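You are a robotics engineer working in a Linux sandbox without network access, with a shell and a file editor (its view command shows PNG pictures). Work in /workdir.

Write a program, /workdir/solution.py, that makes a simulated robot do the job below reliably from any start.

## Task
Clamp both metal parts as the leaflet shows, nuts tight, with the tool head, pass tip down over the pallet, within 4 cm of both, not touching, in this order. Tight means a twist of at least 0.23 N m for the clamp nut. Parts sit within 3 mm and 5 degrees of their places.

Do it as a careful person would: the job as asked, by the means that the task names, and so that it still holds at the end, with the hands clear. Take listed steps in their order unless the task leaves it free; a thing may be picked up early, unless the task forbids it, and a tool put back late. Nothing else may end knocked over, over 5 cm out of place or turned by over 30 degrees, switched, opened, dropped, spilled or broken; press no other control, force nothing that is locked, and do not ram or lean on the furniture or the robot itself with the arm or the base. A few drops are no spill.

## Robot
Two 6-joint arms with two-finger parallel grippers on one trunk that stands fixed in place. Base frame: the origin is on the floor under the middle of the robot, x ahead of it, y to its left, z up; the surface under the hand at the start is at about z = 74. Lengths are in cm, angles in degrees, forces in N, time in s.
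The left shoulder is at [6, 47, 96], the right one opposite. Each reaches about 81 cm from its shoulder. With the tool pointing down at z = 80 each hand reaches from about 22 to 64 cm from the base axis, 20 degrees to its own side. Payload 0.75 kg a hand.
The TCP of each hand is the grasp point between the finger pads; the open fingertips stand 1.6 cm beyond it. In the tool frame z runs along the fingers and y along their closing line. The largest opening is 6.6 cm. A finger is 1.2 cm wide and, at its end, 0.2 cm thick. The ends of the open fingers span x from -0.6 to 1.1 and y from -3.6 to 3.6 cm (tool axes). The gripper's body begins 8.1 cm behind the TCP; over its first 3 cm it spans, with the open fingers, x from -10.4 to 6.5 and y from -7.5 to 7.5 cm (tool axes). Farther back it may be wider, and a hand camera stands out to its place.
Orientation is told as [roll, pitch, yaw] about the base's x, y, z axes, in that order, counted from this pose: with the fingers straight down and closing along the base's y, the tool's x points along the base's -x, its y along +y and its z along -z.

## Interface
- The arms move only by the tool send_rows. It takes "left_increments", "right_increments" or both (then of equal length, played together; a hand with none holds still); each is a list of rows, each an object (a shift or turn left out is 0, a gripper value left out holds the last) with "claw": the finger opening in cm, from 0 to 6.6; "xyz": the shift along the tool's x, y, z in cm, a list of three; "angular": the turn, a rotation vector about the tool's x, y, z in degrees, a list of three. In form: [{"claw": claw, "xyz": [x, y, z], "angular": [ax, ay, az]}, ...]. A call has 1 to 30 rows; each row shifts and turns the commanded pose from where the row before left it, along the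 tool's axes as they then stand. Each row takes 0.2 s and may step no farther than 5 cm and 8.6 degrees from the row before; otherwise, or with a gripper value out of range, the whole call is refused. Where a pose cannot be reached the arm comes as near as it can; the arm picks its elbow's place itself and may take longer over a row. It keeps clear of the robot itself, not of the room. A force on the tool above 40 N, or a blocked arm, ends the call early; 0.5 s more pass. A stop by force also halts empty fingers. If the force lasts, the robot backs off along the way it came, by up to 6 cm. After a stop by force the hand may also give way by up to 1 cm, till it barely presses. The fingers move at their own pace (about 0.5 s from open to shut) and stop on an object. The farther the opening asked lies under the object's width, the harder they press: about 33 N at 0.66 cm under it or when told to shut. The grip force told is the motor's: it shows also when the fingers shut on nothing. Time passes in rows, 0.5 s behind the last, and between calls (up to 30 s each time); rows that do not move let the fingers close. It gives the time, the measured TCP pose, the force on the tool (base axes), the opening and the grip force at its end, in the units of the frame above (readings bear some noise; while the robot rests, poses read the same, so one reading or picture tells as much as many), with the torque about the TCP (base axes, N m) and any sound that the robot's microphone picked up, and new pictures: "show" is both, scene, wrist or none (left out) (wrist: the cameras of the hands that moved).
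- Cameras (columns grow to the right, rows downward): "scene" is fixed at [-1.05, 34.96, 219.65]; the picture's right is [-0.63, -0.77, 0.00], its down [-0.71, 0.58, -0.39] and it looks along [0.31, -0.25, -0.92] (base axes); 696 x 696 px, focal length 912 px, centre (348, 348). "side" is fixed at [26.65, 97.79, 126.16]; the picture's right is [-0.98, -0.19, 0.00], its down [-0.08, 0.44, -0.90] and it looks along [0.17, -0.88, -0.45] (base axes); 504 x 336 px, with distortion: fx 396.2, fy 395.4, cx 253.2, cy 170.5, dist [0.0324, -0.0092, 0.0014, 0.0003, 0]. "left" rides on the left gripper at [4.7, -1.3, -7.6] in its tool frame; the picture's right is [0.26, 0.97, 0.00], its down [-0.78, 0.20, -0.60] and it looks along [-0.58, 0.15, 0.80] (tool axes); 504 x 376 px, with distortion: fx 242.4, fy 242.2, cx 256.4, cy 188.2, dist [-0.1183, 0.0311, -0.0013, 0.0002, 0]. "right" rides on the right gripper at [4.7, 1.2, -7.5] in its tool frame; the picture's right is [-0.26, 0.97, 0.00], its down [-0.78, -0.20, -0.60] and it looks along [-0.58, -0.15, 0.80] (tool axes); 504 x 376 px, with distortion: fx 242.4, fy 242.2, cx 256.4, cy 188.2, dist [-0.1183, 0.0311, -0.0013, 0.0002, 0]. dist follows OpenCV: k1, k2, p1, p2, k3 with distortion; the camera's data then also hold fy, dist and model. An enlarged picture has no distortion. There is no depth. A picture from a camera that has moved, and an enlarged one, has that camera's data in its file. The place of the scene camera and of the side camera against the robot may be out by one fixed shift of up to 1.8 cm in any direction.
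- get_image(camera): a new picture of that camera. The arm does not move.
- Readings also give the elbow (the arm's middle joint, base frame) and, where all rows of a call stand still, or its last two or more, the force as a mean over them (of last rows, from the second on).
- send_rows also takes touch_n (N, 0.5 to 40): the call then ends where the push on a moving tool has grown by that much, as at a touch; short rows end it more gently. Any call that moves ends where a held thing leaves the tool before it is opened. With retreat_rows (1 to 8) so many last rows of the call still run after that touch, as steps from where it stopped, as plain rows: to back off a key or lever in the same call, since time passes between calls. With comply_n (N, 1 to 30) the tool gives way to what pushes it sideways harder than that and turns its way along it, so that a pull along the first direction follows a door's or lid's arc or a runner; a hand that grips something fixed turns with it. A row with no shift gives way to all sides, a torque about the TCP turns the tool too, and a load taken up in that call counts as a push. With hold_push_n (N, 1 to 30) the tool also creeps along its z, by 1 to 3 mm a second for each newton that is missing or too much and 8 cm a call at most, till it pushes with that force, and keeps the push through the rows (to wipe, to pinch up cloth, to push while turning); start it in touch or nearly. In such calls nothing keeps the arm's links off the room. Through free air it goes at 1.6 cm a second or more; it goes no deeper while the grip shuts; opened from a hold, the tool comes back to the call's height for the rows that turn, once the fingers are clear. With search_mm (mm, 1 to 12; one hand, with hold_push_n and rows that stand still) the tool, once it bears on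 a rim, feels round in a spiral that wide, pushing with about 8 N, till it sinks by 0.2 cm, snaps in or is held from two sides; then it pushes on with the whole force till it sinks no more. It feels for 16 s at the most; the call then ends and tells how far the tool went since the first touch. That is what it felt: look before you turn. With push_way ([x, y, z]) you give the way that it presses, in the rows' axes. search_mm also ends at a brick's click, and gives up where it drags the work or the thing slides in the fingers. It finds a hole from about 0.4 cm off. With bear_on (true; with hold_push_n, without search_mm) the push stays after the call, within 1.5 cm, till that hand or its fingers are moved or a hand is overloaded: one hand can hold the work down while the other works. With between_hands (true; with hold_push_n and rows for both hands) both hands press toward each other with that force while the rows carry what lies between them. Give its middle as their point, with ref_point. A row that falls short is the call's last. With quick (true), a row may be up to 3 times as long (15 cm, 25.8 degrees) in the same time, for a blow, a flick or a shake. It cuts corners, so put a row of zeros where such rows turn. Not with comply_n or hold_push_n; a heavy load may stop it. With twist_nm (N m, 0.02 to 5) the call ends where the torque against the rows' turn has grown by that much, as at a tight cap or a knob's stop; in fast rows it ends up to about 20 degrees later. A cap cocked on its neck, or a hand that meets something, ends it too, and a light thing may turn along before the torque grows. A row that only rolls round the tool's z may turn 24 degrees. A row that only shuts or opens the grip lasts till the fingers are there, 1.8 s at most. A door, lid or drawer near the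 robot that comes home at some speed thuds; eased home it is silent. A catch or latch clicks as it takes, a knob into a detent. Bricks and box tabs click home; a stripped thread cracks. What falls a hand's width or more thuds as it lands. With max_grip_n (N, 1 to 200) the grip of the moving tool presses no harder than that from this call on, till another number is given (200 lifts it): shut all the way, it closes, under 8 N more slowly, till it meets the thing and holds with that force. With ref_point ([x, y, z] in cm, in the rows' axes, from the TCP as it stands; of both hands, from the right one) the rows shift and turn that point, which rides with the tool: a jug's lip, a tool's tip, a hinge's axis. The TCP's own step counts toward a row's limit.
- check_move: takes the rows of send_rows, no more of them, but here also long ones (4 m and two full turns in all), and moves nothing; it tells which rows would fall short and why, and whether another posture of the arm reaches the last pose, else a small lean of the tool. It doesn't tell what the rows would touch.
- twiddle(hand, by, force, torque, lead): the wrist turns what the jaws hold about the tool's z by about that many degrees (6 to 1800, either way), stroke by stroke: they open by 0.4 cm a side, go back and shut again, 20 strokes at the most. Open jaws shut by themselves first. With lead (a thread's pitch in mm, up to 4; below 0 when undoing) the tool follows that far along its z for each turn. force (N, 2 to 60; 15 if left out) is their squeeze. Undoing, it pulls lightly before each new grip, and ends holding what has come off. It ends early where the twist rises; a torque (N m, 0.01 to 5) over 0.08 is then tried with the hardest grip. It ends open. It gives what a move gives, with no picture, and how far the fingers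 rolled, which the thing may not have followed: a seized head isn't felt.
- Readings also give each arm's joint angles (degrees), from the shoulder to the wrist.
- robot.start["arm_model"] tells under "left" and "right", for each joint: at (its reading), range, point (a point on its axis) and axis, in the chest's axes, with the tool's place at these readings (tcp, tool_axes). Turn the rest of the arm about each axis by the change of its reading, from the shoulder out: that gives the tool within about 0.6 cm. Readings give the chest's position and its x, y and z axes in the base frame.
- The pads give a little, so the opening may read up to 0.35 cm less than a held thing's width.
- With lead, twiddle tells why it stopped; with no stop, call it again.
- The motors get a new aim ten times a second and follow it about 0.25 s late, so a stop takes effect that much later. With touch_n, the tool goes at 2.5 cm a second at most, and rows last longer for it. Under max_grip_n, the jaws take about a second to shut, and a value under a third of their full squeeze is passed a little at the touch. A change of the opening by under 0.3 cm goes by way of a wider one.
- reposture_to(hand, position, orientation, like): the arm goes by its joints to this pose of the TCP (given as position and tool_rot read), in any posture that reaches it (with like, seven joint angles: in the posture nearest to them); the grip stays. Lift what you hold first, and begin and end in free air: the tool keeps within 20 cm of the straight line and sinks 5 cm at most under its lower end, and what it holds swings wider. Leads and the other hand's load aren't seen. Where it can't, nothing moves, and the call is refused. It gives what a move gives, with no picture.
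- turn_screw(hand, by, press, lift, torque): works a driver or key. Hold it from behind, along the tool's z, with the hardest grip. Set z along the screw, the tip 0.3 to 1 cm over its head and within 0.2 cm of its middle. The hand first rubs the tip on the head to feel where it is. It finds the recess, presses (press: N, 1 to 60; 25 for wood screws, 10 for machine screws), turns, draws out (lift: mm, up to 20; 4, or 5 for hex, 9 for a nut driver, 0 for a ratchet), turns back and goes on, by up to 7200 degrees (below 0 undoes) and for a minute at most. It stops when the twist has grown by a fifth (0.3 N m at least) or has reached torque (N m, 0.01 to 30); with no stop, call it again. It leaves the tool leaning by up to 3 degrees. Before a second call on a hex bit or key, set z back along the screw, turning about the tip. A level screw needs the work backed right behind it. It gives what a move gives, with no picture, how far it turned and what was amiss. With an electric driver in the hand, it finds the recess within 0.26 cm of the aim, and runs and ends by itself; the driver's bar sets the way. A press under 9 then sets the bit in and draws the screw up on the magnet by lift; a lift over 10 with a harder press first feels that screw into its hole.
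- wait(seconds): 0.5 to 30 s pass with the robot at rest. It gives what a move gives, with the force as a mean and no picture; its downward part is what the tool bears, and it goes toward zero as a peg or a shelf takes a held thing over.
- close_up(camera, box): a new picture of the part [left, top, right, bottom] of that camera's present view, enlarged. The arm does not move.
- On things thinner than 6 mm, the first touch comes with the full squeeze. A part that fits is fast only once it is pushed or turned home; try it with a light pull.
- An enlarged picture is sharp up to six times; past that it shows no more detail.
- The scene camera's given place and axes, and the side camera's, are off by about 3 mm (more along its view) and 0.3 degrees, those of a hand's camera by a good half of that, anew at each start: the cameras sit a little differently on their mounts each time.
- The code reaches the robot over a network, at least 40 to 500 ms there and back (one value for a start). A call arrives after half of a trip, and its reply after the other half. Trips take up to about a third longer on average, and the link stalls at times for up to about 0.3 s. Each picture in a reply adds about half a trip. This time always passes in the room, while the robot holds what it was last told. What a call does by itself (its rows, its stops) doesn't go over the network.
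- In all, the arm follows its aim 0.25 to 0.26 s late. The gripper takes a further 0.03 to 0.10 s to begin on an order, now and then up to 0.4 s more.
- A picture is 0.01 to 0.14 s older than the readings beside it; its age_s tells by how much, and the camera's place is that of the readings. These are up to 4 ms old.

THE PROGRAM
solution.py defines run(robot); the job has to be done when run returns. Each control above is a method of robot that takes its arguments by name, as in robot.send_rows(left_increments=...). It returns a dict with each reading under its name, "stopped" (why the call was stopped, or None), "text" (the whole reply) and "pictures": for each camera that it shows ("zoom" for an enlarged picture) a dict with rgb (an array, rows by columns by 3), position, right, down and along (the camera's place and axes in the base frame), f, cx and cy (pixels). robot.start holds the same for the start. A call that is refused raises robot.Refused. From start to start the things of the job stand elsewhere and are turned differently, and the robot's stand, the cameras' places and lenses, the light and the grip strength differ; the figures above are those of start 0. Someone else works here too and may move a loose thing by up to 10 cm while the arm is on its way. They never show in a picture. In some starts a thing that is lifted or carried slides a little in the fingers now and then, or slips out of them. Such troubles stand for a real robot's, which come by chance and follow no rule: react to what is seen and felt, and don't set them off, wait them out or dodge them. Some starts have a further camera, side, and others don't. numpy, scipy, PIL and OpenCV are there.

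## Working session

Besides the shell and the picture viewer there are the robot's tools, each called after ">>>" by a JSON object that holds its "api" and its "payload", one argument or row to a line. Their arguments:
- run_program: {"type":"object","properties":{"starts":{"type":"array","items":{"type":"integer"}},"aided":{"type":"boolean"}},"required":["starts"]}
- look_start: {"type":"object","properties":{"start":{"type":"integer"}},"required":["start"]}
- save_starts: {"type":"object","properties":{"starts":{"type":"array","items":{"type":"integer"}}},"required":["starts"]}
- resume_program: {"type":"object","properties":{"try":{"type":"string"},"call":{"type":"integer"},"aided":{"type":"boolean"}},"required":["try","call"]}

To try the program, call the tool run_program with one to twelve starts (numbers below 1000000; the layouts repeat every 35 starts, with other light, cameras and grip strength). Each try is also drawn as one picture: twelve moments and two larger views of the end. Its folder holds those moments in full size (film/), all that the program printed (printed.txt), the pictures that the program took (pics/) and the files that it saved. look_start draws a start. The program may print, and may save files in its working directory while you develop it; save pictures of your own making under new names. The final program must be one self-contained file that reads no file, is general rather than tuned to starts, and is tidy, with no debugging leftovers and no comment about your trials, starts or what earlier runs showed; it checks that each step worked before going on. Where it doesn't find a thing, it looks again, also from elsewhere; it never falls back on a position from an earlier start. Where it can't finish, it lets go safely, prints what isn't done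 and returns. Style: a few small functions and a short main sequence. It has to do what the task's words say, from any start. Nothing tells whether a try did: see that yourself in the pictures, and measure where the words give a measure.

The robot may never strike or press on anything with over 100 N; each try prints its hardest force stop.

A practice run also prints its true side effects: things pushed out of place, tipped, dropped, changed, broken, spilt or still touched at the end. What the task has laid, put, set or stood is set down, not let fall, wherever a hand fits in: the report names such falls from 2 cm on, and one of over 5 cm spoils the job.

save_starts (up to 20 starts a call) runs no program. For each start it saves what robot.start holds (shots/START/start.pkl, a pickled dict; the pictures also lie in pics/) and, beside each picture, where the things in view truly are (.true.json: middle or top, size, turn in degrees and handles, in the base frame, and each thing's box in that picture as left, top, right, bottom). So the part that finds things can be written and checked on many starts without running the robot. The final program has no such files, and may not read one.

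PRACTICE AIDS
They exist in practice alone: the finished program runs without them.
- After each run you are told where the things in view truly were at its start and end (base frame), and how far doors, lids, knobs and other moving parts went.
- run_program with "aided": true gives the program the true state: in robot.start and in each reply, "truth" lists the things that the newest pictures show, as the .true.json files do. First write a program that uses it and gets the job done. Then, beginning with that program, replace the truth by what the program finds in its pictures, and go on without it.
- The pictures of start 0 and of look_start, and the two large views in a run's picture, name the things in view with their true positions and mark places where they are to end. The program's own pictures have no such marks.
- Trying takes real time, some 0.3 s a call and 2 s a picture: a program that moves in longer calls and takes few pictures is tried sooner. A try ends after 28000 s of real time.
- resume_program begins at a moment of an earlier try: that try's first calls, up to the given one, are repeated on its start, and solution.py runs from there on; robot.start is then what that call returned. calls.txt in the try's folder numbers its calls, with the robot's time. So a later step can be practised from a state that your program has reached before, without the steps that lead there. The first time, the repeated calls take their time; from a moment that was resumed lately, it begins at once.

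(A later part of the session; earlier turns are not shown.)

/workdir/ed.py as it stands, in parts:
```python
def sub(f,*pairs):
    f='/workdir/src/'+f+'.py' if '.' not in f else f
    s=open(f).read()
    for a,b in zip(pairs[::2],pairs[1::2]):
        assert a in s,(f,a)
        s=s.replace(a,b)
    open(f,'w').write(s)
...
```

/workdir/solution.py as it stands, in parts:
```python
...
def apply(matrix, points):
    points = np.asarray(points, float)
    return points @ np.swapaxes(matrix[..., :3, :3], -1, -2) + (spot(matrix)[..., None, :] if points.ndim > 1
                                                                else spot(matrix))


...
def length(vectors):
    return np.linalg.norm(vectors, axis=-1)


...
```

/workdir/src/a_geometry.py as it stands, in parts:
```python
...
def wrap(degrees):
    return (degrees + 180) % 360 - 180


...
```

```bash
cd /workdir; sed -n 100,116p src/a_geometry.py; grep -n "wrap(" src/*.py exp/main.py | head; cat strip.py; cat exp/main.py; cat src/z_main.py; cat src/m_job.py
```

```text
    return np.degrees(np.arccos(np.clip(dot(unit(a), unit(b)), -1, 1)))


def heading(vector):
    return np.degrees(np.arctan2(vector[..., 1], vector[..., 0]))


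def wrap(degrees):
    return (degrees + 180) % 360 - 180


def distance(a, b):
    return length(spot(a) - spot(b))


def turn_between(a, b):
    return length(turn_of(inverse(a) @ b))
src/a_geometry.py:107:def wrap(degrees):
"""Build the final solution.py: all sources without the development notes."""
import ast,glob,re
text=''.join(open(f).read() for f in sorted(glob.glob('/workdir/src/[a-z]_*.py')) if 'a_z_note' not in f)
lines=text.split('\n');drop=set()
def is_note(n):
    if not isinstance(n,ast.Expr): return False
    v=n.value.body if isinstance(n.value,ast.IfExp) else n.value
    return isinstance(v,ast.Call) and getattr(v.func,'id','')=='note'
for n in ast.walk(ast.parse(text)):
    for field in ('body','orelse'):
        body=getattr(n,field,None)
        if isinstance(body,list) and body:
            assert not all(map(is_note,body)),lines[body[0].lineno-1]
            for s in body:
                if is_note(s): drop|=set(range(s.lineno-1,s.end_lineno))
text='\n'.join(l for k,l in enumerate(lines) if k not in drop)
assert 'note(' not in text
compile(text,'solution.py','exec');open('/workdir/solution.py','w').write(text)
tree=ast.parse(text);names={n.id for n in ast.walk(tree) if isinstance(n,ast.Name) and isinstance(n.ctx,ast.Load)}|{n.attr for n in ast.walk(tree) if isinstance(n,ast.Attribute)}
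print(text.count('\n'),'lines; long:',[(k+1,len(l)) for k,l in enumerate(text.split('\n')) if len(l)>124])
for n in ast.walk(tree):
    if isinstance(n,(ast.FunctionDef,ast.ClassDef)) and n.name not in names and not n.name.startswith('__'): print('unused',n.name)
    if isinstance(n,ast.FunctionDef):
        loads={m.id for m in ast.walk(n) if isinstance(m,ast.Name) and isinstance(m.ctx,ast.Load)}
        for m in ast.walk(n):
            if isinstance(m,ast.Name) and isinstance(m.ctx,ast.Store) and m.id not in loads and m.id!='_': print('unused local',n.name,m.id)
            if isinstance(m,ast.arg) and m.arg not in loads and m.arg!='self': print('unused arg',n.name,m.arg)
            if isinstance(m,ast.ExceptHandler) and m.name and m.name not in loads: print('unused exception',n.name,m.name)
    if isinstance(n,ast.Module):
        for s in n.body:
            if isinstance(s,ast.Assign):
                for m in ast.walk(s):
                    if isinstance(m,ast.Name) and isinstance(m.ctx,ast.Store) and m.id not in names: print('unused global',m.id)
            if isinstance(s,(ast.Import,ast.ImportFrom)):
                for a in s.names:
                    if (a.asname or a.name) not in names: print('unused import',a.name)
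def save(bench):
    robot=bench.arms[0].robot
    for a in bench.arms: a.robot=None
    kinds={k:i for i,k in enumerate(STOCK)};shapes=[PALLET,LEAFLET,PLATE,*BOARDS]
    b=copy.copy(bench);b.floor=None;b.fallen=None;b.homes={kinds[k]:p for k,p in b.homes.items()};b.fixtures=[(shapes.index(s),p) for s,p in bench.fixtures];b.things=[dict(t.__dict__,kind=kinds[t.kind]) for t in bench.things]
    b.arms=[copy.copy(a) for a in bench.arms]
    for a in b.arms: a.lens=dict(a.lens,rgb=np.zeros((376,504,0)));a.reply={k:v for k,v in a.reply.items() if k!='pictures'}
    os.makedirs('state',exist_ok=True);pickle.dump(b,open(f'state/{NOTES["calls"]:04d}.pkl','wb'))
    for a in bench.arms: a.robot=robot
    note('SAVED')
def restore(path,robot):
    b=pickle.load(open(path,'rb'));shapes=[PALLET,LEAFLET,PLATE,*BOARDS]
    b.fixtures=[(shapes[i],p) for i,p in b.fixtures];b.floor=Relief(b.fixtures);b.things=[Thing(**dict(t,kind=list(STOCK)[t['kind']])) for t in b.things]
    for a in b.arms: a.robot=robot;a.weight=0;a.take(robot.start);a.aim=a.read if distance(a.aim,a.read)>2.5 else a.aim
    b.fallen=set();b.homes={list(STOCK)[k]:p for k,p in getattr(b,"homes",{}).items()}
    return b
@guarded
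def run(robot):
    NOTES['keep']=True
    if os.environ.get('RESUME') or RESUME: bench=restore(os.environ.get('RESUME') or RESUME,robot)
    else:
        bench=Bench([Arm(robot,'left'),Arm(robot,'right')])
        if os.environ.get('QUICK'):
            first=locate_pallet(bench);learn_hand(bench,first);bench.move_pallet(first.misreading.drop_base_offset()@bench.pallet)
            learn_hand(bench,[a for a in bench.arms if a is not first][0]);robot.robot.tell(bench)
        else: take_stock(bench)
    if os.environ.get('UPSET'): bench.fallen|={LONG,SHORT}
    try:
        EXTRA(bench)
        for seat in seats()[sum(t.fitted for t in bench.things):]:
            save(bench);fill(bench,seat)
        save(bench);pass_tool(bench);save(bench);return_tool(bench)
    except Failed as e: note('FAILED',e);print('FAILED',e)
    withdraw(bench)
RESUME=None
def EXTRA(bench): pass


def run(robot):
    bench = Bench([Arm(robot, 'left'), Arm(robot, 'right')])
    steps = [('finding the things', take_stock),
             *((f'fitting a {seat.kind.name}', functools.partial(fill, seat=seat)) for seat in seats()),
             ('passing the tool head over the parts', pass_tool), ('putting the tool head back', return_tool)]
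    for done, (_, step) in enumerate(steps):
        try:
            step(bench)
        except (Failed, robot.Refused) as trouble:
            print(f'Stopped: {trouble}. Not done: {", ".join(name for name, _ in steps[done:])}.')
            break
    withdraw(bench)


# ---------------------------------------------------------------- the job

def lacking(bench, kind):
    return sum(thing.kind is kind and thing.likeness >= LIKELY for thing in bench.things) < STOCK[kind]


def seek_anew(bench, thing, point):
    """Strike off a thing that has gone, and look for it round a point."""
    kind = thing.kind
    bench.things = [other for other in bench.things if other is not thing]
    if thing.source is not None:
        bench.fallen.add(kind)
    for x, y, twist in ((0, 0, None), (0, 11, None), (0, -11, None), (10, 0, 60), (-10, 0, -60)):
        if lacking(bench, kind):
            scan_about(bench, point + (x, y, 0), twist)
    for x in sorted((-14, -5, 5, 14), key=lambda x: length(apply(bench.pallet, (x, 0, 0)) - point)):
        if lacking(bench, kind) and length((apply(bench.pallet, (x, 0, 0)) - point)[:2]) < 25:
            scan_deck(bench, kind, x)


def choose(bench, kind, goal):
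    """The thing of this kind that lies in the way at the goal or is easiest to bring there, with its first move."""
    for offset, twist in ((0, None), (7, -50), (-5, 70)):
        if not bench.loose(kind):
            survey(bench, offset, twist)
    wanted = STOCK[kind] - sum(thing.kind is kind and thing.fitted for thing in bench.things)
    things = sorted(bench.loose(kind), key=lambda thing: -thing.likeness)[:wanted]
    if not things:
        raise Failed(f'no {kind.name} is to be found')
    things = [thing for thing in things if length(thing.middle - apply(goal.places[0], kind.middle)) < kind.radius + 3] or things
    return min(((thing, plan_move(bench, thing, goal)) for thing in things), key=lambda choice: choice[1].cost)


def recover(bench, arm, thing, *liked):
    """Put the thing down if it is still held, or else find it anew."""
    if holds(arm, thing):
        try:
            return set_aside(bench, arm, thing, *liked)
        except Failed:
            if holds(arm, thing):
                raise
    seek_anew(bench, thing, spot(arm.tool) if thing.place is None else thing.middle)


def deliver(bench, kind, goal, finish):
    """Bring a thing of this kind to the goal, by stopovers where one grasp won't do, and finish with it there."""
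    for _ in range(16):
        thing, move = choose(bench, kind, goal)
        thing, move = plan_tug(bench, thing) or (thing, move)
        note('PLAN', thing.kind.name, thing.middle, thing.likeness, move.cost, move.arm.side, angle(axis(move.tool, 2), -UP), None if move.stopover is None else spot(move.stopover))
        try:
            if not np.isfinite(move.cost):
                raise Failed(f'no hand gets at the {kind.name}')
            if not reach_for(bench, thing, move):
                continue
            if move.motions is not None:
                tug(bench, thing, move)
                continue
            pick(bench, thing, move)
            if move.stopover is not None:
                put_down(bench, move.arm, thing, move.stopover)
            elif finish(bench, move.arm, thing):
                return move.arm, thing
        except Failed as trouble:
            retry(trouble)
            if thing.fitted:
                return move.arm, thing
            bench.misses.append(move.tool)
            recover(bench, move.arm, thing)
    raise Failed(f'the {kind.name} could not be brought to its place')


def fill(bench, seat):
    if seat.kind is INSERT:
        draw_pallet_in(bench)
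    _, thing = deliver(bench, seat.kind, seat_goal(bench, seat), functools.partial(fit_in, seat=seat))
    if seat.kind is NUT:
        tighten(bench, thing)


def pass_tool(bench):
    recover(bench, *deliver(bench, TOOL, pass_goal(bench), pass_over), bench.homes[TOOL])


def return_tool(bench):
    """Bring the tool head back to where it lay, unless it is there or that takes awkward moves."""
    goal = Goal([bench.homes[TOOL]])
    tool, move = choose(bench, TOOL, goal)
    note('HOME', spot(tool.place) - spot(goal.places[0]), angle(axis(tool.place, 2), axis(goal.places[0], 2)), move.cost)
    if distance(tool.place, goal.places[0]) > 3 or angle(axis(tool.place, 2), axis(goal.places[0], 2)) > 18:
        if move.cost > 35:
            raise Failed('no hand gets back to where the tool head lay')
        deliver(bench, TOOL, goal, functools.partial(put_down, place=goal.places[0]))


def take_stock(bench):
    learn_bench(bench)
    survey(bench, hasty=True)
    if any(lacking(bench, kind) for kind in STOCK):
        survey(bench, 7, -50)
    note('STOCK', *(f'{t.kind.name}{t.middle.round(1)}/{angle(axis(t.place, 2), UP):.0f}/{t.likeness:.2f}' for t in bench.things))


def withdraw(bench):
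    """Set down what a hand still holds, and take both hands away."""
    for arm in sorted(bench.arms, key=lambda arm: arm.tool[1, 3] * arm.sign):
        try:
            for thing in bench.things:
                if holds(arm, thing):
                    unload(bench, arm, thing)
            park(bench, arm)
        except (Failed, arm.robot.Refused) as trouble:
            print(f'The {arm.side} hand is not withdrawn: {trouble}.')
```

```bash
cd /workdir; python3 - <<'E'
from ed import *
sub('src/a_geometry.py','def wrap(degrees):\n    return (degrees + 180) % 360 - 180\n\n\n','')
E
grep -n "wrap" src/*.py exp/*.py mock.py dev.py | head; python3 strip.py; awk 'length>120{print FILENAME":"FNR": "$0}' src/*.py | grep -v "note("
```

```text
2496 lines; long: [(942, 126), (1586, 125), (2402, 129)]
unused run
unused arg rests_after fallen
src/a_z_note.py:21:                 cv2.circle(im, tuple(int(round(c)) for c in p * 16), 9, [(0, 255, 0), (0, 0, 255), (255, 255, 0)][k % 3], -1, cv2.LINE_AA, 4)
src/a_z_note.py:22:         cv2.putText(im, f'{NOTES["n"]} {words[0]} {text(words[1]) if len(words) > 1 else ""}', (3, 14), 0, .5, (0, 255, 255))
src/a_z_note.py:25:         pickle.dump(dict(png=cv2.imencode('.png', view.rgb)[1], f=view.f, centre=view.centre, camera=view.camera, blockers=[(shape_key(s), p, m) for s, p, m in view.blockers], items=[(shape_key(s), p) for s, p in items], words=words), open(f'dbg/{NOTES["n"]:03d}.pkl', 'wb')) if NOTES.get('keep') else None
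src/c_models.py:48:     shape.solid([(x, y * side, z) for x in (-4.0, 4.0) for side in (-1, 1) for y, z in ((2.5, 2), (2, 3.2), (0.7, 3.7))])
src/c_models.py:94:             shape.line((-6.2, y - 0.8, 1.2), (-2.2, y - 0.8, 1.2), (-2.2, y + 0.8, 1.2), (-6.2, y + 0.8, 1.2), closed=True)
src/e_arm.py:157:         return bias + slack * band + self.weight * (slack * (0, 0.06, 0, 0, 0, 0) - np.array([0, 0.14, 0.06, 0, 0.03, 0]))
src/f_bench.py:50:         return np.clip(0, *(-self.over(points, layer).min() for layer in (np.minimum(self.sure, TABLE + DECK), self.wide)))
src/f_bench.py:88:         return [thing for thing in self.things if kind in (None, thing.kind) and thing.place is not None and not thing.fitted]
src/f_bench.py:168:         costs = 100 * np.maximum(loads - 0.97, 0) + length(changes) / 100 + tilts / 60 + np.maximum(48 - ends[:, 2], 0) / 10
src/g_pallet.py:25:     fits = [fit(shape, moved_in_view(view, middle, pixels) @ inverse(middle) @ place, [view], spread, spot(middle), reaches)
src/h_kinds.py:30:         grasps = [grasp for grasp in grasps if all(self.fits(grasp[0] @ shift(x), grasp[1] + 0.15) for x in (-0.1, 0.1))]
src/h_kinds.py:57:         return [off, off, 0.08, 0.4, 0.4, 8] if self.radius < 2.5 and abs(place[2, 2]) > 0.9 else [off, off, 0.15, 4, 4, 8]
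src/h_kinds.py:75:         bites = [[max(self.shape.gap(apply(grasp @ slanted, stack((0, 0.3, 0.6), side * (width / 2 - 0.25), 1.35))).min()
src/h_kinds.py:76:                       for side in (-1, 1)) < 0 for slanted in SLANTED] for grasp, width in zip(self.grasps, self.widths)]
src/i_plan.py:24:         costs[chosen] += np.select([(tight < -0.6) | (room < 0.4), tight < 0], [np.inf, 4 - 40 * tight]) + 1.5 * (wide < 0)
src/i_plan.py:69:     bare = on_grid(cv2.morphologyEx(bench.bare.astype(np.uint8), cv2.MORPH_CLOSE, np.ones((7, 7))) & bench.table, points)
src/j_survey.py:45:     x, y, _, yaw = np.average([[*spot(found.place), turn_of(found.place @ inverse(place))[2]] for found in fits], 0, weights)
src/j_survey.py:62:     return [(part, found.place) for shape, found in zip(BOARDS, pair) if found.support > 0.25 for part in (PLATE, shape)]
src/j_survey.py:225:     """Look over the ground round a point, and closely at what lies there; in haste, not round a thing known for sure."""
src/j_survey.py:258:     fits = [fit(kind.shape, place, [view], kind.spread(place, 0.3), apply(place, kind.middle)) for _, place in starts[:8]]
src/k_handle.py:70:     starts = [best_move(shape, about(PINCH, stack(0, 0, 0, 0, tilt, 0)) @ grip, view, slides) for tilt in range(-36, 37, 6)]
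src/k_handle.py:74:         change = 0.003 * turn_between(found.place, grip) + 0.08 * length(apply(found.place @ inverse(grip), PINCH) - PINCH)
src/k_handle.py:77:     found = max([stayed] + [fit(shape, start, [view], [0.3, 0.08, 0.25, 1, 6, 1], PINCH, WIDE_REACHES) for start in starts],
src/k_handle.py:411:     found = max((fit(NUT.shape, shift(z=z) @ down, [view], [0.07, 0.07, 0.3, 0.3, 0.3, 1]) for z in (0, 0.25, 0.5, 0.75)),
src/m_job.py:32:     things = [thing for thing in things if length(thing.middle - apply(goal.places[0], kind.middle)) < kind.radius + 3] or things
```

```bash
cd /workdir; python3 - <<'E'
from ed import *
sub('src/m_job.py',"""    things = [thing for thing in things if length(thing.middle - apply(goal.places[0], kind.middle)) < kind.radius + 3] or things
""","""    there = apply(goal.places[0], kind.middle)
    things = [thing for thing in things if length(thing.middle - there) < kind.radius + 3] or things
""")
E
sed -n 88p src/f_bench.py; sed -n 25p src/g_pallet.py; grep -n "rests_after" src/*.py; sed -n '942p;1586p' solution.py; python3 build.py exp/main.py; python3 -c "import ast;ast.parse(open('/workdir/solution.py').read())"; rm -rf runs/999_*; df -h /workdir | tail -1
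```

```text
        return [thing for thing in self.things if kind in (None, thing.kind) and thing.place is not None and not thing.fitted]
    fits = [fit(shape, moved_in_view(view, middle, pixels) @ inverse(middle) @ place, [view], spread, spot(middle), reaches)
src/h_kinds.py:46:        return np.array([turn(z=yaw) @ rest for rest in self.rests_after(fallen) for yaw in self.yaws(rest)])
src/h_kinds.py:48:    def rests_after(self, fallen):
src/h_kinds.py:85:    def rests_after(self, fallen):
        return [thing for thing in self.things if kind in (None, thing.kind) and thing.place is not None and not thing.fitted]
    x, y, _, yaw = np.average([[*spot(found.place), turn_of(found.place @ inverse(place))[2]] for found in fits], 0, weights)
2640 lines
/dev/vda        252G   14G   68G  18% /
```

>>> {"api": "run_program", "payload": {
  "starts": [96,94,69,37,35,36,38,42,43,46,48,51]
}}

```text
start 96: the program ran to its end; ended at 2641 s after 1460 calls; force stops 2, the hardest at 40 N; side effects: none; picture: runs/020_start96/film.png
truly, at the start (base frame, cm): pallet middle [56.9, 0.5, 77.8], turned 92.0 degrees; dowel pin middle [48.2, 20.4, 74.6], turned -177.0 degrees; dowel pin middle [47.4, 24.8, 76.1], turned 162.0 degrees; tread insert middle [49.0, 33.5, 76.7], turned 95.0 degrees; hub blank middle [66.2, 42.7, 76.4], turned 124.0 degrees; heel post middle [41.2, 17.2, 75.3], turned -97.0 degrees; heel post middle [55.4, 51.8, 75.3], turned -113.0 degrees; long strap middle [40.1, -24.8, 75.4], turned -17.0 degrees; long strap middle [49.6, -27.4, 75.8], turned -26.0 degrees; short strap middle [41.4, 1.0, 74.6], turned 108.0 degrees; clamp nut middle [50.1, -46.3, 75.3], turned 162.0 degrees; clamp nut middle [58.8, -46.1, 75.3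], turned 108.0 degrees; clamp nut middle [49.1, -35.2, 76.1], turned -58.0 degrees; tool head middle [59.8, -34.8, 77.1], turned -78.0 degrees; workpiece board middle [49.5, 32.6, 75.0], turned -87.0 degrees; clamp board middle [48.5, -32.5, 77.3], turned -90.0 degrees
truly, at the end (base frame, cm): pallet middle [53.6, 0.5, 77.8], turned 93.0 degrees; dowel pin middle [53.7, -2.2, 76.9], turned -166.0 degrees; dowel pin middle [54.1, -8.2, 76.9], turned 14.0 degrees; tread insert middle [53.9, -5.2, 78.9], turned 93.0 degrees; hub blank middle [53.1, 8.4, 78.9], turned 82.0 degrees; heel post middle [52.6, 17.2, 77.1], turned 36.0 degrees; heel post middle [54.5, -16.1, 77.1], turned -140.0 degrees; long strap middle [54.3, -13.9, 79.0], turned 94.0 degrees; long strap middle [52.8, 14.8, 79.0], turned -86.0 degrees; short strap middle [53.4, 2.6, 79.0], turned 92.0 degrees; clamp nut middle [53.4, 2.6, 80.9], turned 38.0 degrees; clamp nut middle [54.3, -13.2, 80.9], turned -7.0 degrees; clamp nut middle [52.8, 14.2, 80.9], turned -141.0 degrees; tool head middle [61.3, -34.6, 76.8], turned -86.0 degrees; clamp board middle [48.6, -32.8, 77.3], turned -88.0 degrees; workpiece board middle [49.5, 32.6, 75.0], turned -87.0 degrees
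Trying anew, as the hub blank is not where it was.
Trying anew, as the hand does not get at a clamp nut.
Trying anew, as the hand does not get at a clamp nut.
Trying anew, as the tool head is not where it was.

start 94: the program ran to its end; ended at 1913 s after 1064 calls; force stops 0; side effects: none; picture: runs/020_start94/film.png
truly, at the start (base frame, cm): pallet middle [49.7, -5.4, 77.8], turned -103.0 degrees; dowel pin middle [33.1, 34.8, 76.1], turned 68.0 degrees; dowel pin middle [31.1, -4.3, 75.3], turned -139.0 degrees; tread insert middle [42.3, 39.8, 76.5], turned 65.0 degrees; hub blank middle [59.5, 22.4, 76.6], turned 12.0 degrees; heel post middle [61.2, 32.2, 75.3], turned 148.0 degrees; heel post middle [35.8, 29.3, 76.1], turned 37.0 degrees; long strap middle [30.8, -35.4, 75.7], turned -123.0 degrees; long strap middle [33.2, -49.7, 75.1], turned 84.0 degrees; short strap middle [44.9, -49.3, 75.1], turned 83.0 degrees; clamp nut middle [40.0, -41.5, 76.1], turned 60.0 degrees; clamp nut middle [56.9, -45.8, 76.1], turned 164.0 degrees; clamp nut middle [49.9, -51.0, 75.3], turned -90.0 degrees; tool head middle [34.2, -9.6, 76.3], turned -9.0 degrees; clamp board middle [43.5, -37.5, 77.3], turned -90.0 degrees; workpiece board middle [43.5, 27.5, 75.0], turned -90.0 degrees
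truly, at the end (base frame, cm): pallet middle [47.9, -4.6, 77.8], turned -97.0 degrees; dowel pin middle [49.0, 4.0, 76.9], turned -85.0 degrees; dowel pin middle [48.3, -1.9, 76.9], turned -63.0 degrees; tread insert middle [48.7, 1.0, 78.9], turned -97.0 degrees; hub blank middle [47.0, -12.5, 78.9], turned -55.0 degrees; heel post middle [49.9, 11.9, 77.1], turned 67.0 degrees; heel post middle [45.9, -21.3, 77.1], turned 29.0 degrees; long strap middle [49.5, 9.6, 79.0], turned -97.0 degrees; long strap middle [46.2, -19.0, 79.0], turned 83.0 degrees; short strap middle [47.6, -7.0, 79.0], turned -97.0 degrees; clamp nut middle [46.3, -18.3, 80.9], turned 55.0 degrees; clamp nut middle [49.6, 9.0, 80.9], turned -140.0 degrees; clamp nut middle [47.7, -6.7, 80.9], turned -58.0 degrees; tool head middle [34.9, -9.5, 76.3], turned -9.0 degrees; clamp board middle [43.5, -37.5, 77.3], turned -90.0 degrees; workpiece board middle [43.5, 27.5, 75.0], turned -90.0 degrees

start 69: the program ran to its end; ended at 1736 s after 1097 calls; force stops 0; side effects: none; picture: runs/020_start69/film.png
truly, at the start (base frame, cm): pallet middle [42.3, -3.7, 77.8], turned -91.0 degrees; dowel pin middle [68.2, 24.5, 75.3], turned 82.0 degrees; dowel pin middle [29.6, 12.6, 75.3], turned -170.0 degrees; tread insert middle [37.5, 36.3, 76.7], turned 56.0 degrees; hub blank middle [68.8, 34.5, 75.9], turned -77.0 degrees; heel post middle [45.7, 21.6, 76.1], turned -97.0 degrees; heel post middle [52.0, 24.6, 76.1], turned 14.0 degrees; long strap middle [60.1, -38.6, 74.6], turned -95.0 degrees; long strap middle [41.4, -55.2, 74.6], turned -159.0 degrees; short strap middle [57.6, -14.3, 74.6], turned 14.0 degrees; clamp nut middle [53.5, -53.0, 75.3],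 turned 131.0 degrees; clamp nut middle [57.8, -27.9, 76.1], turned -5.0 degrees; clamp nut middle [33.3, -26.6, 75.3], turned 150.0 degrees; tool head middle [39.3, -34.9, 76.9], turned 96.0 degrees; clamp board middle [43.5, -37.5, 77.3], turned -90.0 degrees; workpiece board middle [43.5, 27.5, 75.0], turned -90.0 degrees
truly, at the end (base frame, cm): pallet middle [42.3, -3.7, 77.8], turned -91.0 degrees; dowel pin middle [42.4, -1.0, 76.9], turned 22.0 degrees; dowel pin middle [42.6, 5.0, 76.9], turned -151.0 degrees; tread insert middle [42.5, 2.0, 78.9], turned 89.0 degrees; hub blank middle [42.1, -11.6, 78.9], turned -149.0 degrees; heel post middle [42.7, 12.9, 77.1], turned -159.0 degrees; heel post middle [41.9, -20.4, 77.1], turned -169.0 degrees; long strap middle [41.9, -18.1, 79.0], turned 88.0 degrees; long strap middle [42.6, 10.6, 79.0], turned -92.0 degrees; short strap middle [42.2, -6.0, 79.0], turned 89.0 degrees; clamp nut middle [42.0, -17.4, 80.9], turned 123.0 degrees; clamp nut middle [42.3, -5.8, 80.9], turned -61.0 degrees; clamp nut middle [42.7, 10.0, 80.9], turned 139.0 degrees; tool head middle [40.0, -34.8, 76.8], turned 95.0 degrees; clamp board middle [43.7, -37.5, 77.3], turned -90.0 degrees; workpiece board middle [43.5, 27.5, 75.0], turned -90.0 degrees
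Trying anew, as the hub blank is not where it was.

start 37: the program ran to its end; ended at 2120 s after 1204 calls; force stops 0; side effects: none; picture: runs/020_start37/film.png
truly, at the start (base frame, cm): pallet middle [34.0, 9.5, 77.8], turned 91.0 degrees; dowel pin middle [42.0, 41.3, 76.1], turned -121.0 degrees; dowel pin middle [54.8, 25.5, 75.3], turned -115.0 degrees; tread insert middle [56.5, 55.0, 76.3], turned 87.0 degrees; hub blank middle [40.9, 60.4, 75.9], turned 39.0 degrees; heel post middle [47.3, 44.1, 76.1], turned 159.0 degrees; heel post middle [31.0, 39.4, 76.1], turned -9.0 degrees; long strap middle [59.6, -19.8, 74.6], turned -20.0 degrees; long strap middle [28.7, -34.6, 75.1], turned 112.0 degrees; short strap middle [47.2, -4.0, 74.6], turned -34.0 degrees; clamp nut middle [38.8, -25.5, 76.1], turned 12.0 degrees; clamp nut middle [43.3, -18.3, 76.1], turned -87.0 degrees; clamp nut middle [35.4, -36.2, 75.3], turned -68.0 degrees; tool head middle [36.6, -42.5, 76.1], turned 131.0 degrees; clamp board middle [38.5, -22.5, 77.3], turned -90.0 degrees; leaflet middle [68.0, 13.3, 87.3], turned -92.0 degrees
truly, at the end (base frame, cm): pallet middle [34.0, 9.5, 77.8], turned 91.0 degrees; dowel pin middle [34.1, 0.7, 76.9], turned -165.0 degrees; dowel pin middle [34.1, 6.7, 76.9], turned -82.0 degrees; tread insert middle [34.1, 3.7, 78.9], turned -90.0 degrees; hub blank middle [33.9, 17.4, 78.9], turned -19.0 degrees; heel post middle [34.2, -7.2, 77.1], turned -35.0 degrees; heel post middle [33.9, 26.2, 77.1], turned -8.0 degrees; long strap middle [33.8, 23.9, 79.0], turned -89.0 degrees; long strap middle [34.2, -4.9, 79.0], turned 90.0 degrees; short strap middle [33.9, 11.8, 79.0], turned -89.0 degrees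; clamp nut middle [34.2, -4.2, 80.9], turned 13.0 degrees; clamp nut middle [33.9, 23.2, 80.9], turned 155.0 degrees; clamp nut middle [34.0, 11.6, 80.9], turned 162.0 degrees; tool head middle [36.9, -42.1, 76.0], turned 130.0 degrees; workpiece board middle [38.5, 42.5, 75.0], turned -90.0 degrees; clamp board middle [38.5, -22.5, 77.3], turned -90.0 degrees
Trying anew, as the heel post lies badly in the hand.
Trying anew, as the heel post lies badly in the hand.
Trying anew, as the heel post lies badly in the hand.

start 35: the program ran to its end; ended at 1836 s after 1134 calls; force stops 0; side effects: none; picture: runs/020_start35/film.png
truly, at the start (base frame, cm): pallet middle [43.5, 5.0, 77.8], turned -90.0 degrees; dowel pin middle [41.9, 32.4, 76.1], turned 99.0 degrees; dowel pin middle [28.7, 4.3, 75.3], turned 13.0 degrees; tread insert middle [43.0, 45.7, 76.7], turned -100.0 degrees; hub blank middle [51.5, 35.2, 76.7], turned -95.0 degrees; heel post middle [55.5, 21.9, 75.3], turned 8.0 degrees; heel post middle [66.1, 32.8, 75.3], turned 14.0 degrees; long strap middle [33.6, 6.3, 74.6], turned -80.0 degrees; long strap middle [47.1, -44.3, 74.6], turned 80.0 degrees; short strap middle [31.4, -46.0, 74.6], turned 124.0 degrees; clamp nut middle [30.3, -23.1, 76.1], turned -21.0 degrees; clamp nut middle [50.6, -21.4, 76.1], turned -64.0 degrees; clamp nut middle [35.2, -17.9, 76.1], turned -130.0 degrees; tool head middle [68.9, -34.4, 76.1], turned -147.0 degrees; clamp board middle [43.5, -27.5, 77.3], turned -90.0 degrees; workpiece board middle [43.4, 39.9, 75.0], turned -95.0 degrees
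truly, at the end (base frame, cm): pallet middle [43.6, 5.0, 77.8], turned -90.0 degrees; dowel pin middle [43.6, 7.8, 76.9], turned 58.0 degrees; dowel pin middle [43.6, 13.8, 76.9], turned 34.0 degrees; tread insert middle [43.6, 10.8, 78.9], turned 90.0 degrees; hub blank middle [43.6, -2.9, 78.9], turned 71.0 degrees; heel post middle [43.6, 21.7, 77.1], turned -53.0 degrees; heel post middle [43.6, -11.7, 77.1], turned 166.0 degrees; long strap middle [43.6, 19.3, 79.0], turned -90.0 degrees; long strap middle [43.7, -9.2, 79.0], turned 90.0 degrees; short strap middle [43.6, 3.0, 79.0], turned 92.0 degrees; clamp nut middle [43.6, 2.9, 80.9], turned -179.0 degrees; clamp nut middle [43.6, -8.7, 80.9], turned -121.0 degrees; clamp nut middle [43.6, 18.7, 80.9], turned -42.0 degrees; tool head middle [69.9, -34.5, 76.3], turned -152.0 degrees; workpiece board middle [43.4, 39.9, 75.0], turned -95.0 degrees; clamp board middle [43.5, -27.5, 77.3], turned -90.0 degrees
Trying anew, as the short strap is not where it was.
Trying anew, as the left hand is stopped.

start 36: the program ran to its end; ended at 1620 s after 985 calls; force stops 0; side effects: none; picture: runs/020_start36/film.png
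truly, at the start (base frame, cm): pallet middle [35.0, -0.5, 77.8], turned -91.0 degrees; dowel pin middle [50.0, 38.1, 76.1], turned 54.0 degrees; dowel pin middle [61.3, 21.1, 75.3], turned -94.0 degrees; tread insert middle [49.1, 10.6, 75.9], turned 69.0 degrees; hub blank middle [68.6, 34.4, 75.9], turned -54.0 degrees; heel post middle [50.0, 20.7, 75.3], turned 110.0 degrees; heel post middle [46.4, 45.8, 75.3], turned 105.0 degrees; long strap middle [36.6, -44.1, 74.6], turned -177.0 degrees; long strap middle [57.5, -16.2, 74.6], turned -124.0 degrees; short strap middle [51.0, -1.0, 74.6], turned -104.0 degrees; clamp nut middle [51.7, -25.2, 76.1], turned 86.0 degrees; clamp nut middle [44.8, -45.9, 75.3], turned 99.0 degrees; clamp nut middle [30.5, -23.5, 76.1], turned -168.0 degrees; tool head middle [39.5, -24.9, 77.1], turned -118.0 degrees; clamp board middle [43.5, -32.5, 77.3], turned -90.0 degrees; workpiece board middle [43.5, 32.5, 75.0], turned -90.0 degrees
truly, at the end (base frame, cm): pallet middle [35.1, -0.5, 77.8], turned -91.0 degrees; dowel pin middle [35.2, 8.4, 76.9], turned 10.0 degrees; dowel pin middle [35.1, 2.3, 76.9], turned -125.0 degrees; tread insert middle [35.1, 5.3, 78.9], turned -91.0 degrees; hub blank middle [34.9, -8.4, 78.9], turned -114.0 degrees; heel post middle [35.4, 16.2, 77.1], turned 50.0 degrees; heel post middle [34.7, -17.2, 77.1], turned 42.0 degrees; long strap middle [34.7, -15.0, 79.0], turned 89.0 degrees; long strap middle [35.2, 13.5, 79.0], turned -92.0 degrees; short strap middle [35.1, -2.7, 79.0], turned -91.0 degrees; clamp nut middle [34.8, -14.2, 80.9], turned -4.0 degrees; clamp nut middle [35.3, 13.2, 80.9], turned -78.0 degrees; clamp nut middle [35.0, -2.6, 80.9], turned -177.0 degrees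; tool head middle [39.4, -26.5, 77.1], turned -117.0 degrees; workpiece board middle [43.5, 32.5, 75.0], turned -90.0 degrees; clamp board middle [43.7, -32.6, 77.3], turned -89.0 degrees

start 38: the program ran to its end; ended at 1974 s after 1127 calls; force stops 0; side effects: none; picture: runs/020_start38/film.png
truly, at the start (base frame, cm): pallet middle [42.5, -11.0, 77.8], turned -90.0 degrees; dowel pin middle [57.5, 13.4, 76.1], turned 147.0 degrees; dowel pin middle [28.3, -6.1, 75.3], turned -133.0 degrees; tread insert middle [41.0, 20.1, 76.7], turned -89.0 degrees; hub blank middle [59.0, 22.7, 76.6], turned -12.0 degrees; heel post middle [63.4, 39.4, 75.3], turned -130.0 degrees; heel post middle [42.1, 35.4, 75.3], turned 5.0 degrees; long strap middle [34.3, -47.7, 75.4], turned 105.0 degrees; long strap middle [48.6, -37.0, 75.4], turned 160.0 degrees; short strap middle [28.7, -14.8, 74.6], turned -119.0 degrees; clamp nut middle [37.4, -35.1, 76.1], turned 111.0 degrees; clamp nut middle [61.5, -39.3, 75.3], turned 4.0 degrees; clamp nut middle [48.9, -48.6, 76.1], turned 94.0 degrees; tool head middle [58.9, -27.4, 76.3], turned -146.0 degrees; clamp board middle [41.5, -44.1, 77.3], turned -96.0 degrees; workpiece board middle [43.0, 21.7, 75.0], turned -89.0 degrees
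truly, at the end (base frame, cm): pallet middle [42.6, -11.0, 77.8], turned -90.0 degrees; dowel pin middle [42.6, -8.2, 76.9], turned 34.0 degrees; dowel pin middle [42.7, -2.2, 76.9], turned -124.0 degrees; tread insert middle [42.7, -5.1, 78.9], turned -90.0 degrees; hub blank middle [42.6, -18.9, 78.9], turned -87.0 degrees; heel post middle [42.5, -27.7, 77.1], turned -147.0 degrees; heel post middle [42.7, 5.7, 77.1], turned 110.0 degrees; long strap middle [42.6, 3.4, 79.0], turned -90.0 degrees; long strap middle [42.4, -25.1, 79.0], turned 89.0 degrees; short strap middle [42.7, -13.1, 79.0], turned -90.0 degrees; clamp nut middle [42.6, 2.7, 80.9], turned -27.0 degrees; clamp nut middle [42.6, -13.1, 80.9], turned 6.0 degrees; clamp nut middle [42.5, -24.7, 80.9], turned 16.0 degrees; tool head middle [59.5, -27.0, 76.3], turned -146.0 degrees; clamp board middle [43.0, -44.9, 77.3], turned -98.0 degrees; workpiece board middle [43.0, 21.7, 75.0], turned -89.0 degrees

start 42: the program ran to its end; ended at 1913 s after 1160 calls; force stops 0; side effects: none; picture: runs/020_start42/film.png
truly, at the start (base frame, cm): pallet middle [43.0, -6.2, 77.8], turned -90.0 degrees; dowel pin middle [54.9, 2.6, 75.3], turned 146.0 degrees; dowel pin middle [55.6, 38.9, 75.3], turned 39.0 degrees; tread insert middle [39.1, 36.3, 76.7], turned 92.0 degrees; hub blank middle [54.9, 24.3, 76.7], turned -136.0 degrees; heel post middle [57.6, 9.6, 75.3], turned 132.0 degrees; heel post middle [42.6, 16.4, 75.3], turned -94.0 degrees; long strap middle [33.6, -50.5, 75.0], turned -107.0 degrees; long strap middle [56.0, -6.3, 74.6], turned -167.0 degrees; short strap middle [31.5, -9.1, 74.6], turned -8.0 degrees; clamp nut middle [53.2, -50.2, 75.3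], turned 11.0 degrees; clamp nut middle [58.1, -34.1, 76.1], turned -109.0 degrees; clamp nut middle [55.6, -44.1, 76.1], turned -62.0 degrees; tool head middle [61.4, -11.1, 76.3], turned -18.0 degrees; clamp board middle [43.5, -37.5, 77.3], turned -90.0 degrees; workpiece board middle [43.5, 27.5, 75.0], turned -90.0 degrees
truly, at the end (base frame, cm): pallet middle [43.1, -6.2, 77.8], turned -90.0 degrees; dowel pin middle [43.1, -3.4, 76.9], turned 129.0 degrees; dowel pin middle [43.1, 2.6, 76.9], turned -10.0 degrees; tread insert middle [43.1, -0.5, 78.9], turned -89.0 degrees; hub blank middle [43.1, -14.1, 78.9], turned 179.0 degrees; heel post middle [43.0, -22.9, 77.1], turned -58.0 degrees; heel post middle [43.1, 10.5, 77.1], turned 40.0 degrees; long strap middle [43.0, 8.1, 79.0], turned -90.0 degrees; long strap middle [43.1, -20.5, 79.0], turned 90.0 degrees; short strap middle [43.1, -8.4, 79.0], turned 90.0 degrees; clamp nut middle [43.1, 7.5, 80.9], turned -126.0 degrees; clamp nut middle [43.0, -19.9, 80.9], turned -129.0 degrees; clamp nut middle [43.1, -8.3, 80.9], turned -47.0 degrees; tool head middle [60.2, -11.2, 76.1], turned -18.0 degrees; clamp board middle [43.5, -37.5, 77.3], turned -90.0 degrees; workpiece board middle [43.5, 27.5, 75.0], turned -90.0 degrees
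Trying anew, as the tool head is not where it was.

start 43: the program ran to its end; ended at 1923 s after 1052 calls; force stops 0; side effects: none; picture: runs/020_start43/film.png
truly, at the start (base frame, cm): pallet middle [44.2, -1.1, 77.8], turned -94.0 degrees; dowel pin middle [29.2, 24.5, 76.1], turned -86.0 degrees; dowel pin middle [27.3, 38.4, 76.1], turned 89.0 degrees; tread insert middle [41.1, 44.8, 76.5], turned -71.0 degrees; hub blank middle [41.9, 28.5, 76.7], turned -133.0 degrees; heel post middle [53.4, 44.5, 75.3], turned 40.0 degrees; heel post middle [55.6, 17.9, 75.3], turned -8.0 degrees; long strap middle [34.6, -24.3, 75.4], turned 5.0 degrees; long strap middle [39.4, -50.1, 74.6], turned -96.0 degrees; short strap middle [30.9, -5.8, 74.6], turned -86.0 degrees; clamp nut middle [49.8, -44.6, 75.3], turned -75.0 degrees; clamp nut middle [28.8, -17.5, 75.3], turned -144.0 degrees; clamp nut middle [35.4, -32.8, 76.1], turned 54.0 degrees; tool head middle [53.0, -21.9, 76.6], turned 112.0 degrees; clamp board middle [43.5, -32.5, 77.3], turned -90.0 degrees; workpiece board middle [41.6, 31.7, 75.0], turned -87.0 degrees
truly, at the end (base frame, cm): pallet middle [44.3, -1.1, 77.8], turned -94.0 degrees; dowel pin middle [44.9, 7.7, 76.9], turned -83.0 degrees; dowel pin middle [44.5, 1.7, 76.9], turned 165.0 degrees; tread insert middle [44.8, 4.7, 78.9], turned 86.0 degrees; hub blank middle [43.8, -8.9, 78.9], turned 178.0 degrees; heel post middle [43.2, -17.7, 77.1], turned -62.0 degrees; heel post middle [45.5, 15.6, 77.1], turned -72.0 degrees; long strap middle [45.3, 13.4, 79.0], turned -94.0 degrees; long strap middle [43.4, -15.3, 79.0], turned 86.0 degrees; short strap middle [44.2, -3.3, 79.0], turned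 -94.0 degrees; clamp nut middle [45.3, 12.6, 80.9], turned -20.0 degrees; clamp nut middle [44.2, -3.1, 80.9], turned -155.0 degrees; clamp nut middle [43.4, -14.7, 80.9], turned 33.0 degrees; tool head middle [52.8, -20.9, 76.4], turned 115.0 degrees; workpiece board middle [41.6, 31.7, 75.0], turned -87.0 degrees; clamp board middle [43.4, -32.3, 77.3], turned -91.0 degrees
Trying anew, as the heel post is not where it was.

start 46: the program ran to its end; ended at 1692 s after 1117 calls; force stops 0; side effects: none; picture: runs/020_start46/film.png
truly, at the start (base frame, cm): pallet middle [43.5, 5.0, 77.8], turned -90.0 degrees; dowel pin middle [30.9, 24.4, 75.3], turned -146.0 degrees; dowel pin middle [37.4, 35.4, 76.1], turned 77.0 degrees; tread insert middle [34.7, 47.7, 76.7], turned -78.0 degrees; hub blank middle [45.4, 51.2, 76.4], turned 53.0 degrees; heel post middle [54.2, 17.1, 75.3], turned -47.0 degrees; heel post middle [42.0, 34.3, 76.1], turned -75.0 degrees; long strap middle [39.0, -41.2, 74.6], turned -165.0 degrees; long strap middle [46.9, -19.9, 75.7], turned 82.0 degrees; short strap middle [29.9, -30.9, 75.4], turned -77.0 degrees; clamp nut middle [52.5, -41.0, 75.3], turned 169.0 degrees; clamp nut middle [35.6, -31.5, 76.1], turned -19.0 degrees; clamp nut middle [29.4, -38.9, 75.3], turned -12.0 degrees; tool head middle [55.5, -9.8, 76.1], turned 152.0 degrees; clamp board middle [43.5, -27.5, 77.3], turned -90.0 degrees; workpiece board middle [44.7, 38.0, 75.0], turned -85.0 degrees
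truly, at the end (base frame, cm): pallet middle [43.6, 5.0, 77.8], turned -90.0 degrees; dowel pin middle [43.6, 13.8, 76.9], turned -146.0 degrees; dowel pin middle [43.6, 7.8, 76.9], turned 34.0 degrees; tread insert middle [43.7, 10.7, 78.9], turned -90.0 degrees; hub blank middle [43.6, -2.9, 78.9], turned -143.0 degrees; heel post middle [43.5, 21.7, 77.1], turned -90.0 degrees; heel post middle [43.6, -11.7, 77.1], turned 179.0 degrees; long strap middle [43.6, -9.4, 79.0], turned 90.0 degrees; long strap middle [43.5, 19.4, 79.0], turned -88.0 degrees; short strap middle [43.7, 3.0, 79.0], turned -89.0 degrees; clamp nut middle [43.6, 2.9, 80.9], turned 159.0 degrees; clamp nut middle [43.6, 18.7, 80.9], turned 5.0 degrees; clamp nut middle [43.7, -8.7, 80.9], turned -26.0 degrees; tool head middle [55.6, -9.6, 76.1], turned 152.0 degrees; workpiece board middle [44.7, 38.0, 75.0], turned -85.0 degrees; clamp board middle [44.2, -27.5, 77.3], turned -91.0 degrees
Trying anew, as the heel post is not where it was.

start 48: the program ran to its end; ended at 1109 s after 954 calls; force stops 0; side effects: none; picture: runs/020_start48/film.png
truly, at the start (base frame, cm): pallet middle [49.4, -0.9, 77.8], turned -94.0 degrees; dowel pin middle [55.0, 36.9, 76.1], turned 115.0 degrees; dowel pin middle [49.3, 41.9, 76.1], turned 53.0 degrees; tread insert middle [44.4, 31.6, 76.7], turned -96.0 degrees; hub blank middle [57.8, 26.4, 76.7], turned 14.0 degrees; heel post middle [33.7, 38.8, 76.1], turned 59.0 degrees; heel post middle [64.7, 42.0, 75.3], turned -15.0 degrees; long strap middle [35.8, -19.2, 75.0], turned -79.0 degrees; long strap middle [45.0, -35.1, 75.5], turned -116.0 degrees; short strap middle [62.4, -16.9, 74.6], turned -85.0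 degrees; clamp nut middle [36.3, -29.0, 76.1], turned 140.0 degrees; clamp nut middle [68.0, -25.8, 75.3], turned -163.0 degrees; clamp nut middle [59.7, -40.7, 76.1], turned -47.0 degrees; tool head middle [54.8, -33.5, 77.1], turned -89.0 degrees; clamp board middle [49.6, -32.2, 77.3], turned -91.0 degrees; workpiece board middle [46.5, 32.9, 75.0], turned -96.0 degrees
truly, at the end (base frame, cm): pallet middle [49.4, -0.9, 77.8], turned -94.0 degrees; dowel pin middle [50.0, 7.8, 76.9], turned 110.0 degrees; dowel pin middle [49.6, 1.8, 76.9], turned 157.0 degrees; tread insert middle [49.8, 4.8, 78.9], turned 86.0 degrees; hub blank middle [48.9, -8.8, 78.9], turned -50.0 degrees; heel post middle [50.6, 15.7, 77.1], turned -19.0 degrees; heel post middle [48.2, -17.6, 77.1], turned -42.0 degrees; long strap middle [50.3, 13.3, 79.0], turned -94.0 degrees; long strap middle [45.0, -35.1, 75.5], turned -116.0 degrees; short strap middle [62.4, -16.9, 74.6], turned -85.0 degrees; clamp nut middle [36.3, -29.0, 76.1], turned 140.0 degrees; clamp nut middle [68.0, -25.8, 75.3], turned -163.0 degrees; clamp nut middle [59.7, -40.7, 76.1], turned -47.0 degrees; tool head middle [54.8, -34.3, 77.1], turned -89.0 degrees; workpiece board middle [46.5, 32.9, 75.0], turned -96.0 degrees; clamp board middle [49.6, -32.2, 77.3], turned -91.0 degrees
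FAILED no short strap is to be found

start 51: the program ran to its end; ended at 2163 s after 1270 calls; force stops 1, the hardest at 40 N; side effects: none; picture: runs/020_start51/film.png
truly, at the start (base frame, cm): pallet middle [46.9, 5.8, 77.8], turned -78.0 degrees; dowel pin middle [60.3, 21.4, 75.3], turned -70.0 degrees; dowel pin middle [40.3, 49.7, 75.3], turned 78.0 degrees; tread insert middle [37.3, 40.7, 76.7], turned 123.0 degrees; hub blank middle [52.2, 37.0, 76.7], turned 22.0 degrees; heel post middle [61.6, 47.6, 75.3], turned -115.0 degrees; heel post middle [60.4, 27.8, 75.3], turned -144.0 degrees; long strap middle [34.2, -20.5, 75.8], turned -117.0 degrees; long strap middle [59.7, -34.3, 75.1], turned 66.0 degrees; short strap middle [60.5, -13.7, 74.6], turned 98.0 degrees; clamp nut middle [49.5, -40.5, 75.3], turned 154.0 degrees; clamp nut middle [30.6, -36.9, 76.1], turned 139.0 degrees; clamp nut middle [37.1, -38.9, 75.3], turned 102.0 degrees; tool head middle [48.7, -32.1, 77.1], turned -173.0 degrees; clamp board middle [43.5, -27.5, 77.3], turned -90.0 degrees; workpiece board middle [43.5, 37.5, 75.0], turned -90.0 degrees
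truly, at the end (base frame, cm): pallet middle [47.2, 5.8, 77.8], turned -77.0 degrees; dowel pin middle [46.6, 8.5, 76.9], turned -88.0 degrees; dowel pin middle [45.3, 14.3, 76.9], turned 47.0 degrees; tread insert middle [46.0, 11.4, 78.9], turned 103.0 degrees; hub blank middle [49.0, -1.9, 78.9], turned -158.0 degrees; heel post middle [43.5, 22.0, 77.1], turned 160.0 degrees; heel post middle [50.9, -10.4, 77.1], turned 70.0 degrees; long strap middle [44.1, 19.7, 79.0], turned -78.0 degrees; long strap middle [50.4, -8.0, 79.0], turned 103.0 degrees; short strap middle [47.7, 4.0, 79.0], turned 103.0 degrees; clamp nut middle [50.3, -7.6, 80.9], turned 117.0 degrees; clamp nut middle [47.7, 3.8, 80.9], turned -86.0 degrees; clamp nut middle [44.1, 19.2, 80.9], turned 141.0 degrees; tool head middle [50.8, -31.8, 77.1], turned -171.0 degrees; workpiece board middle [43.5, 37.5, 75.0], turned -90.0 degrees; clamp board middle [43.8, -27.6, 77.3], turned -90.0 degrees
Trying anew, as the hand does not get at a clamp nut.
Trying anew, as the tool head is not where it was.
Trying anew, as the tool head is not where it was.
```

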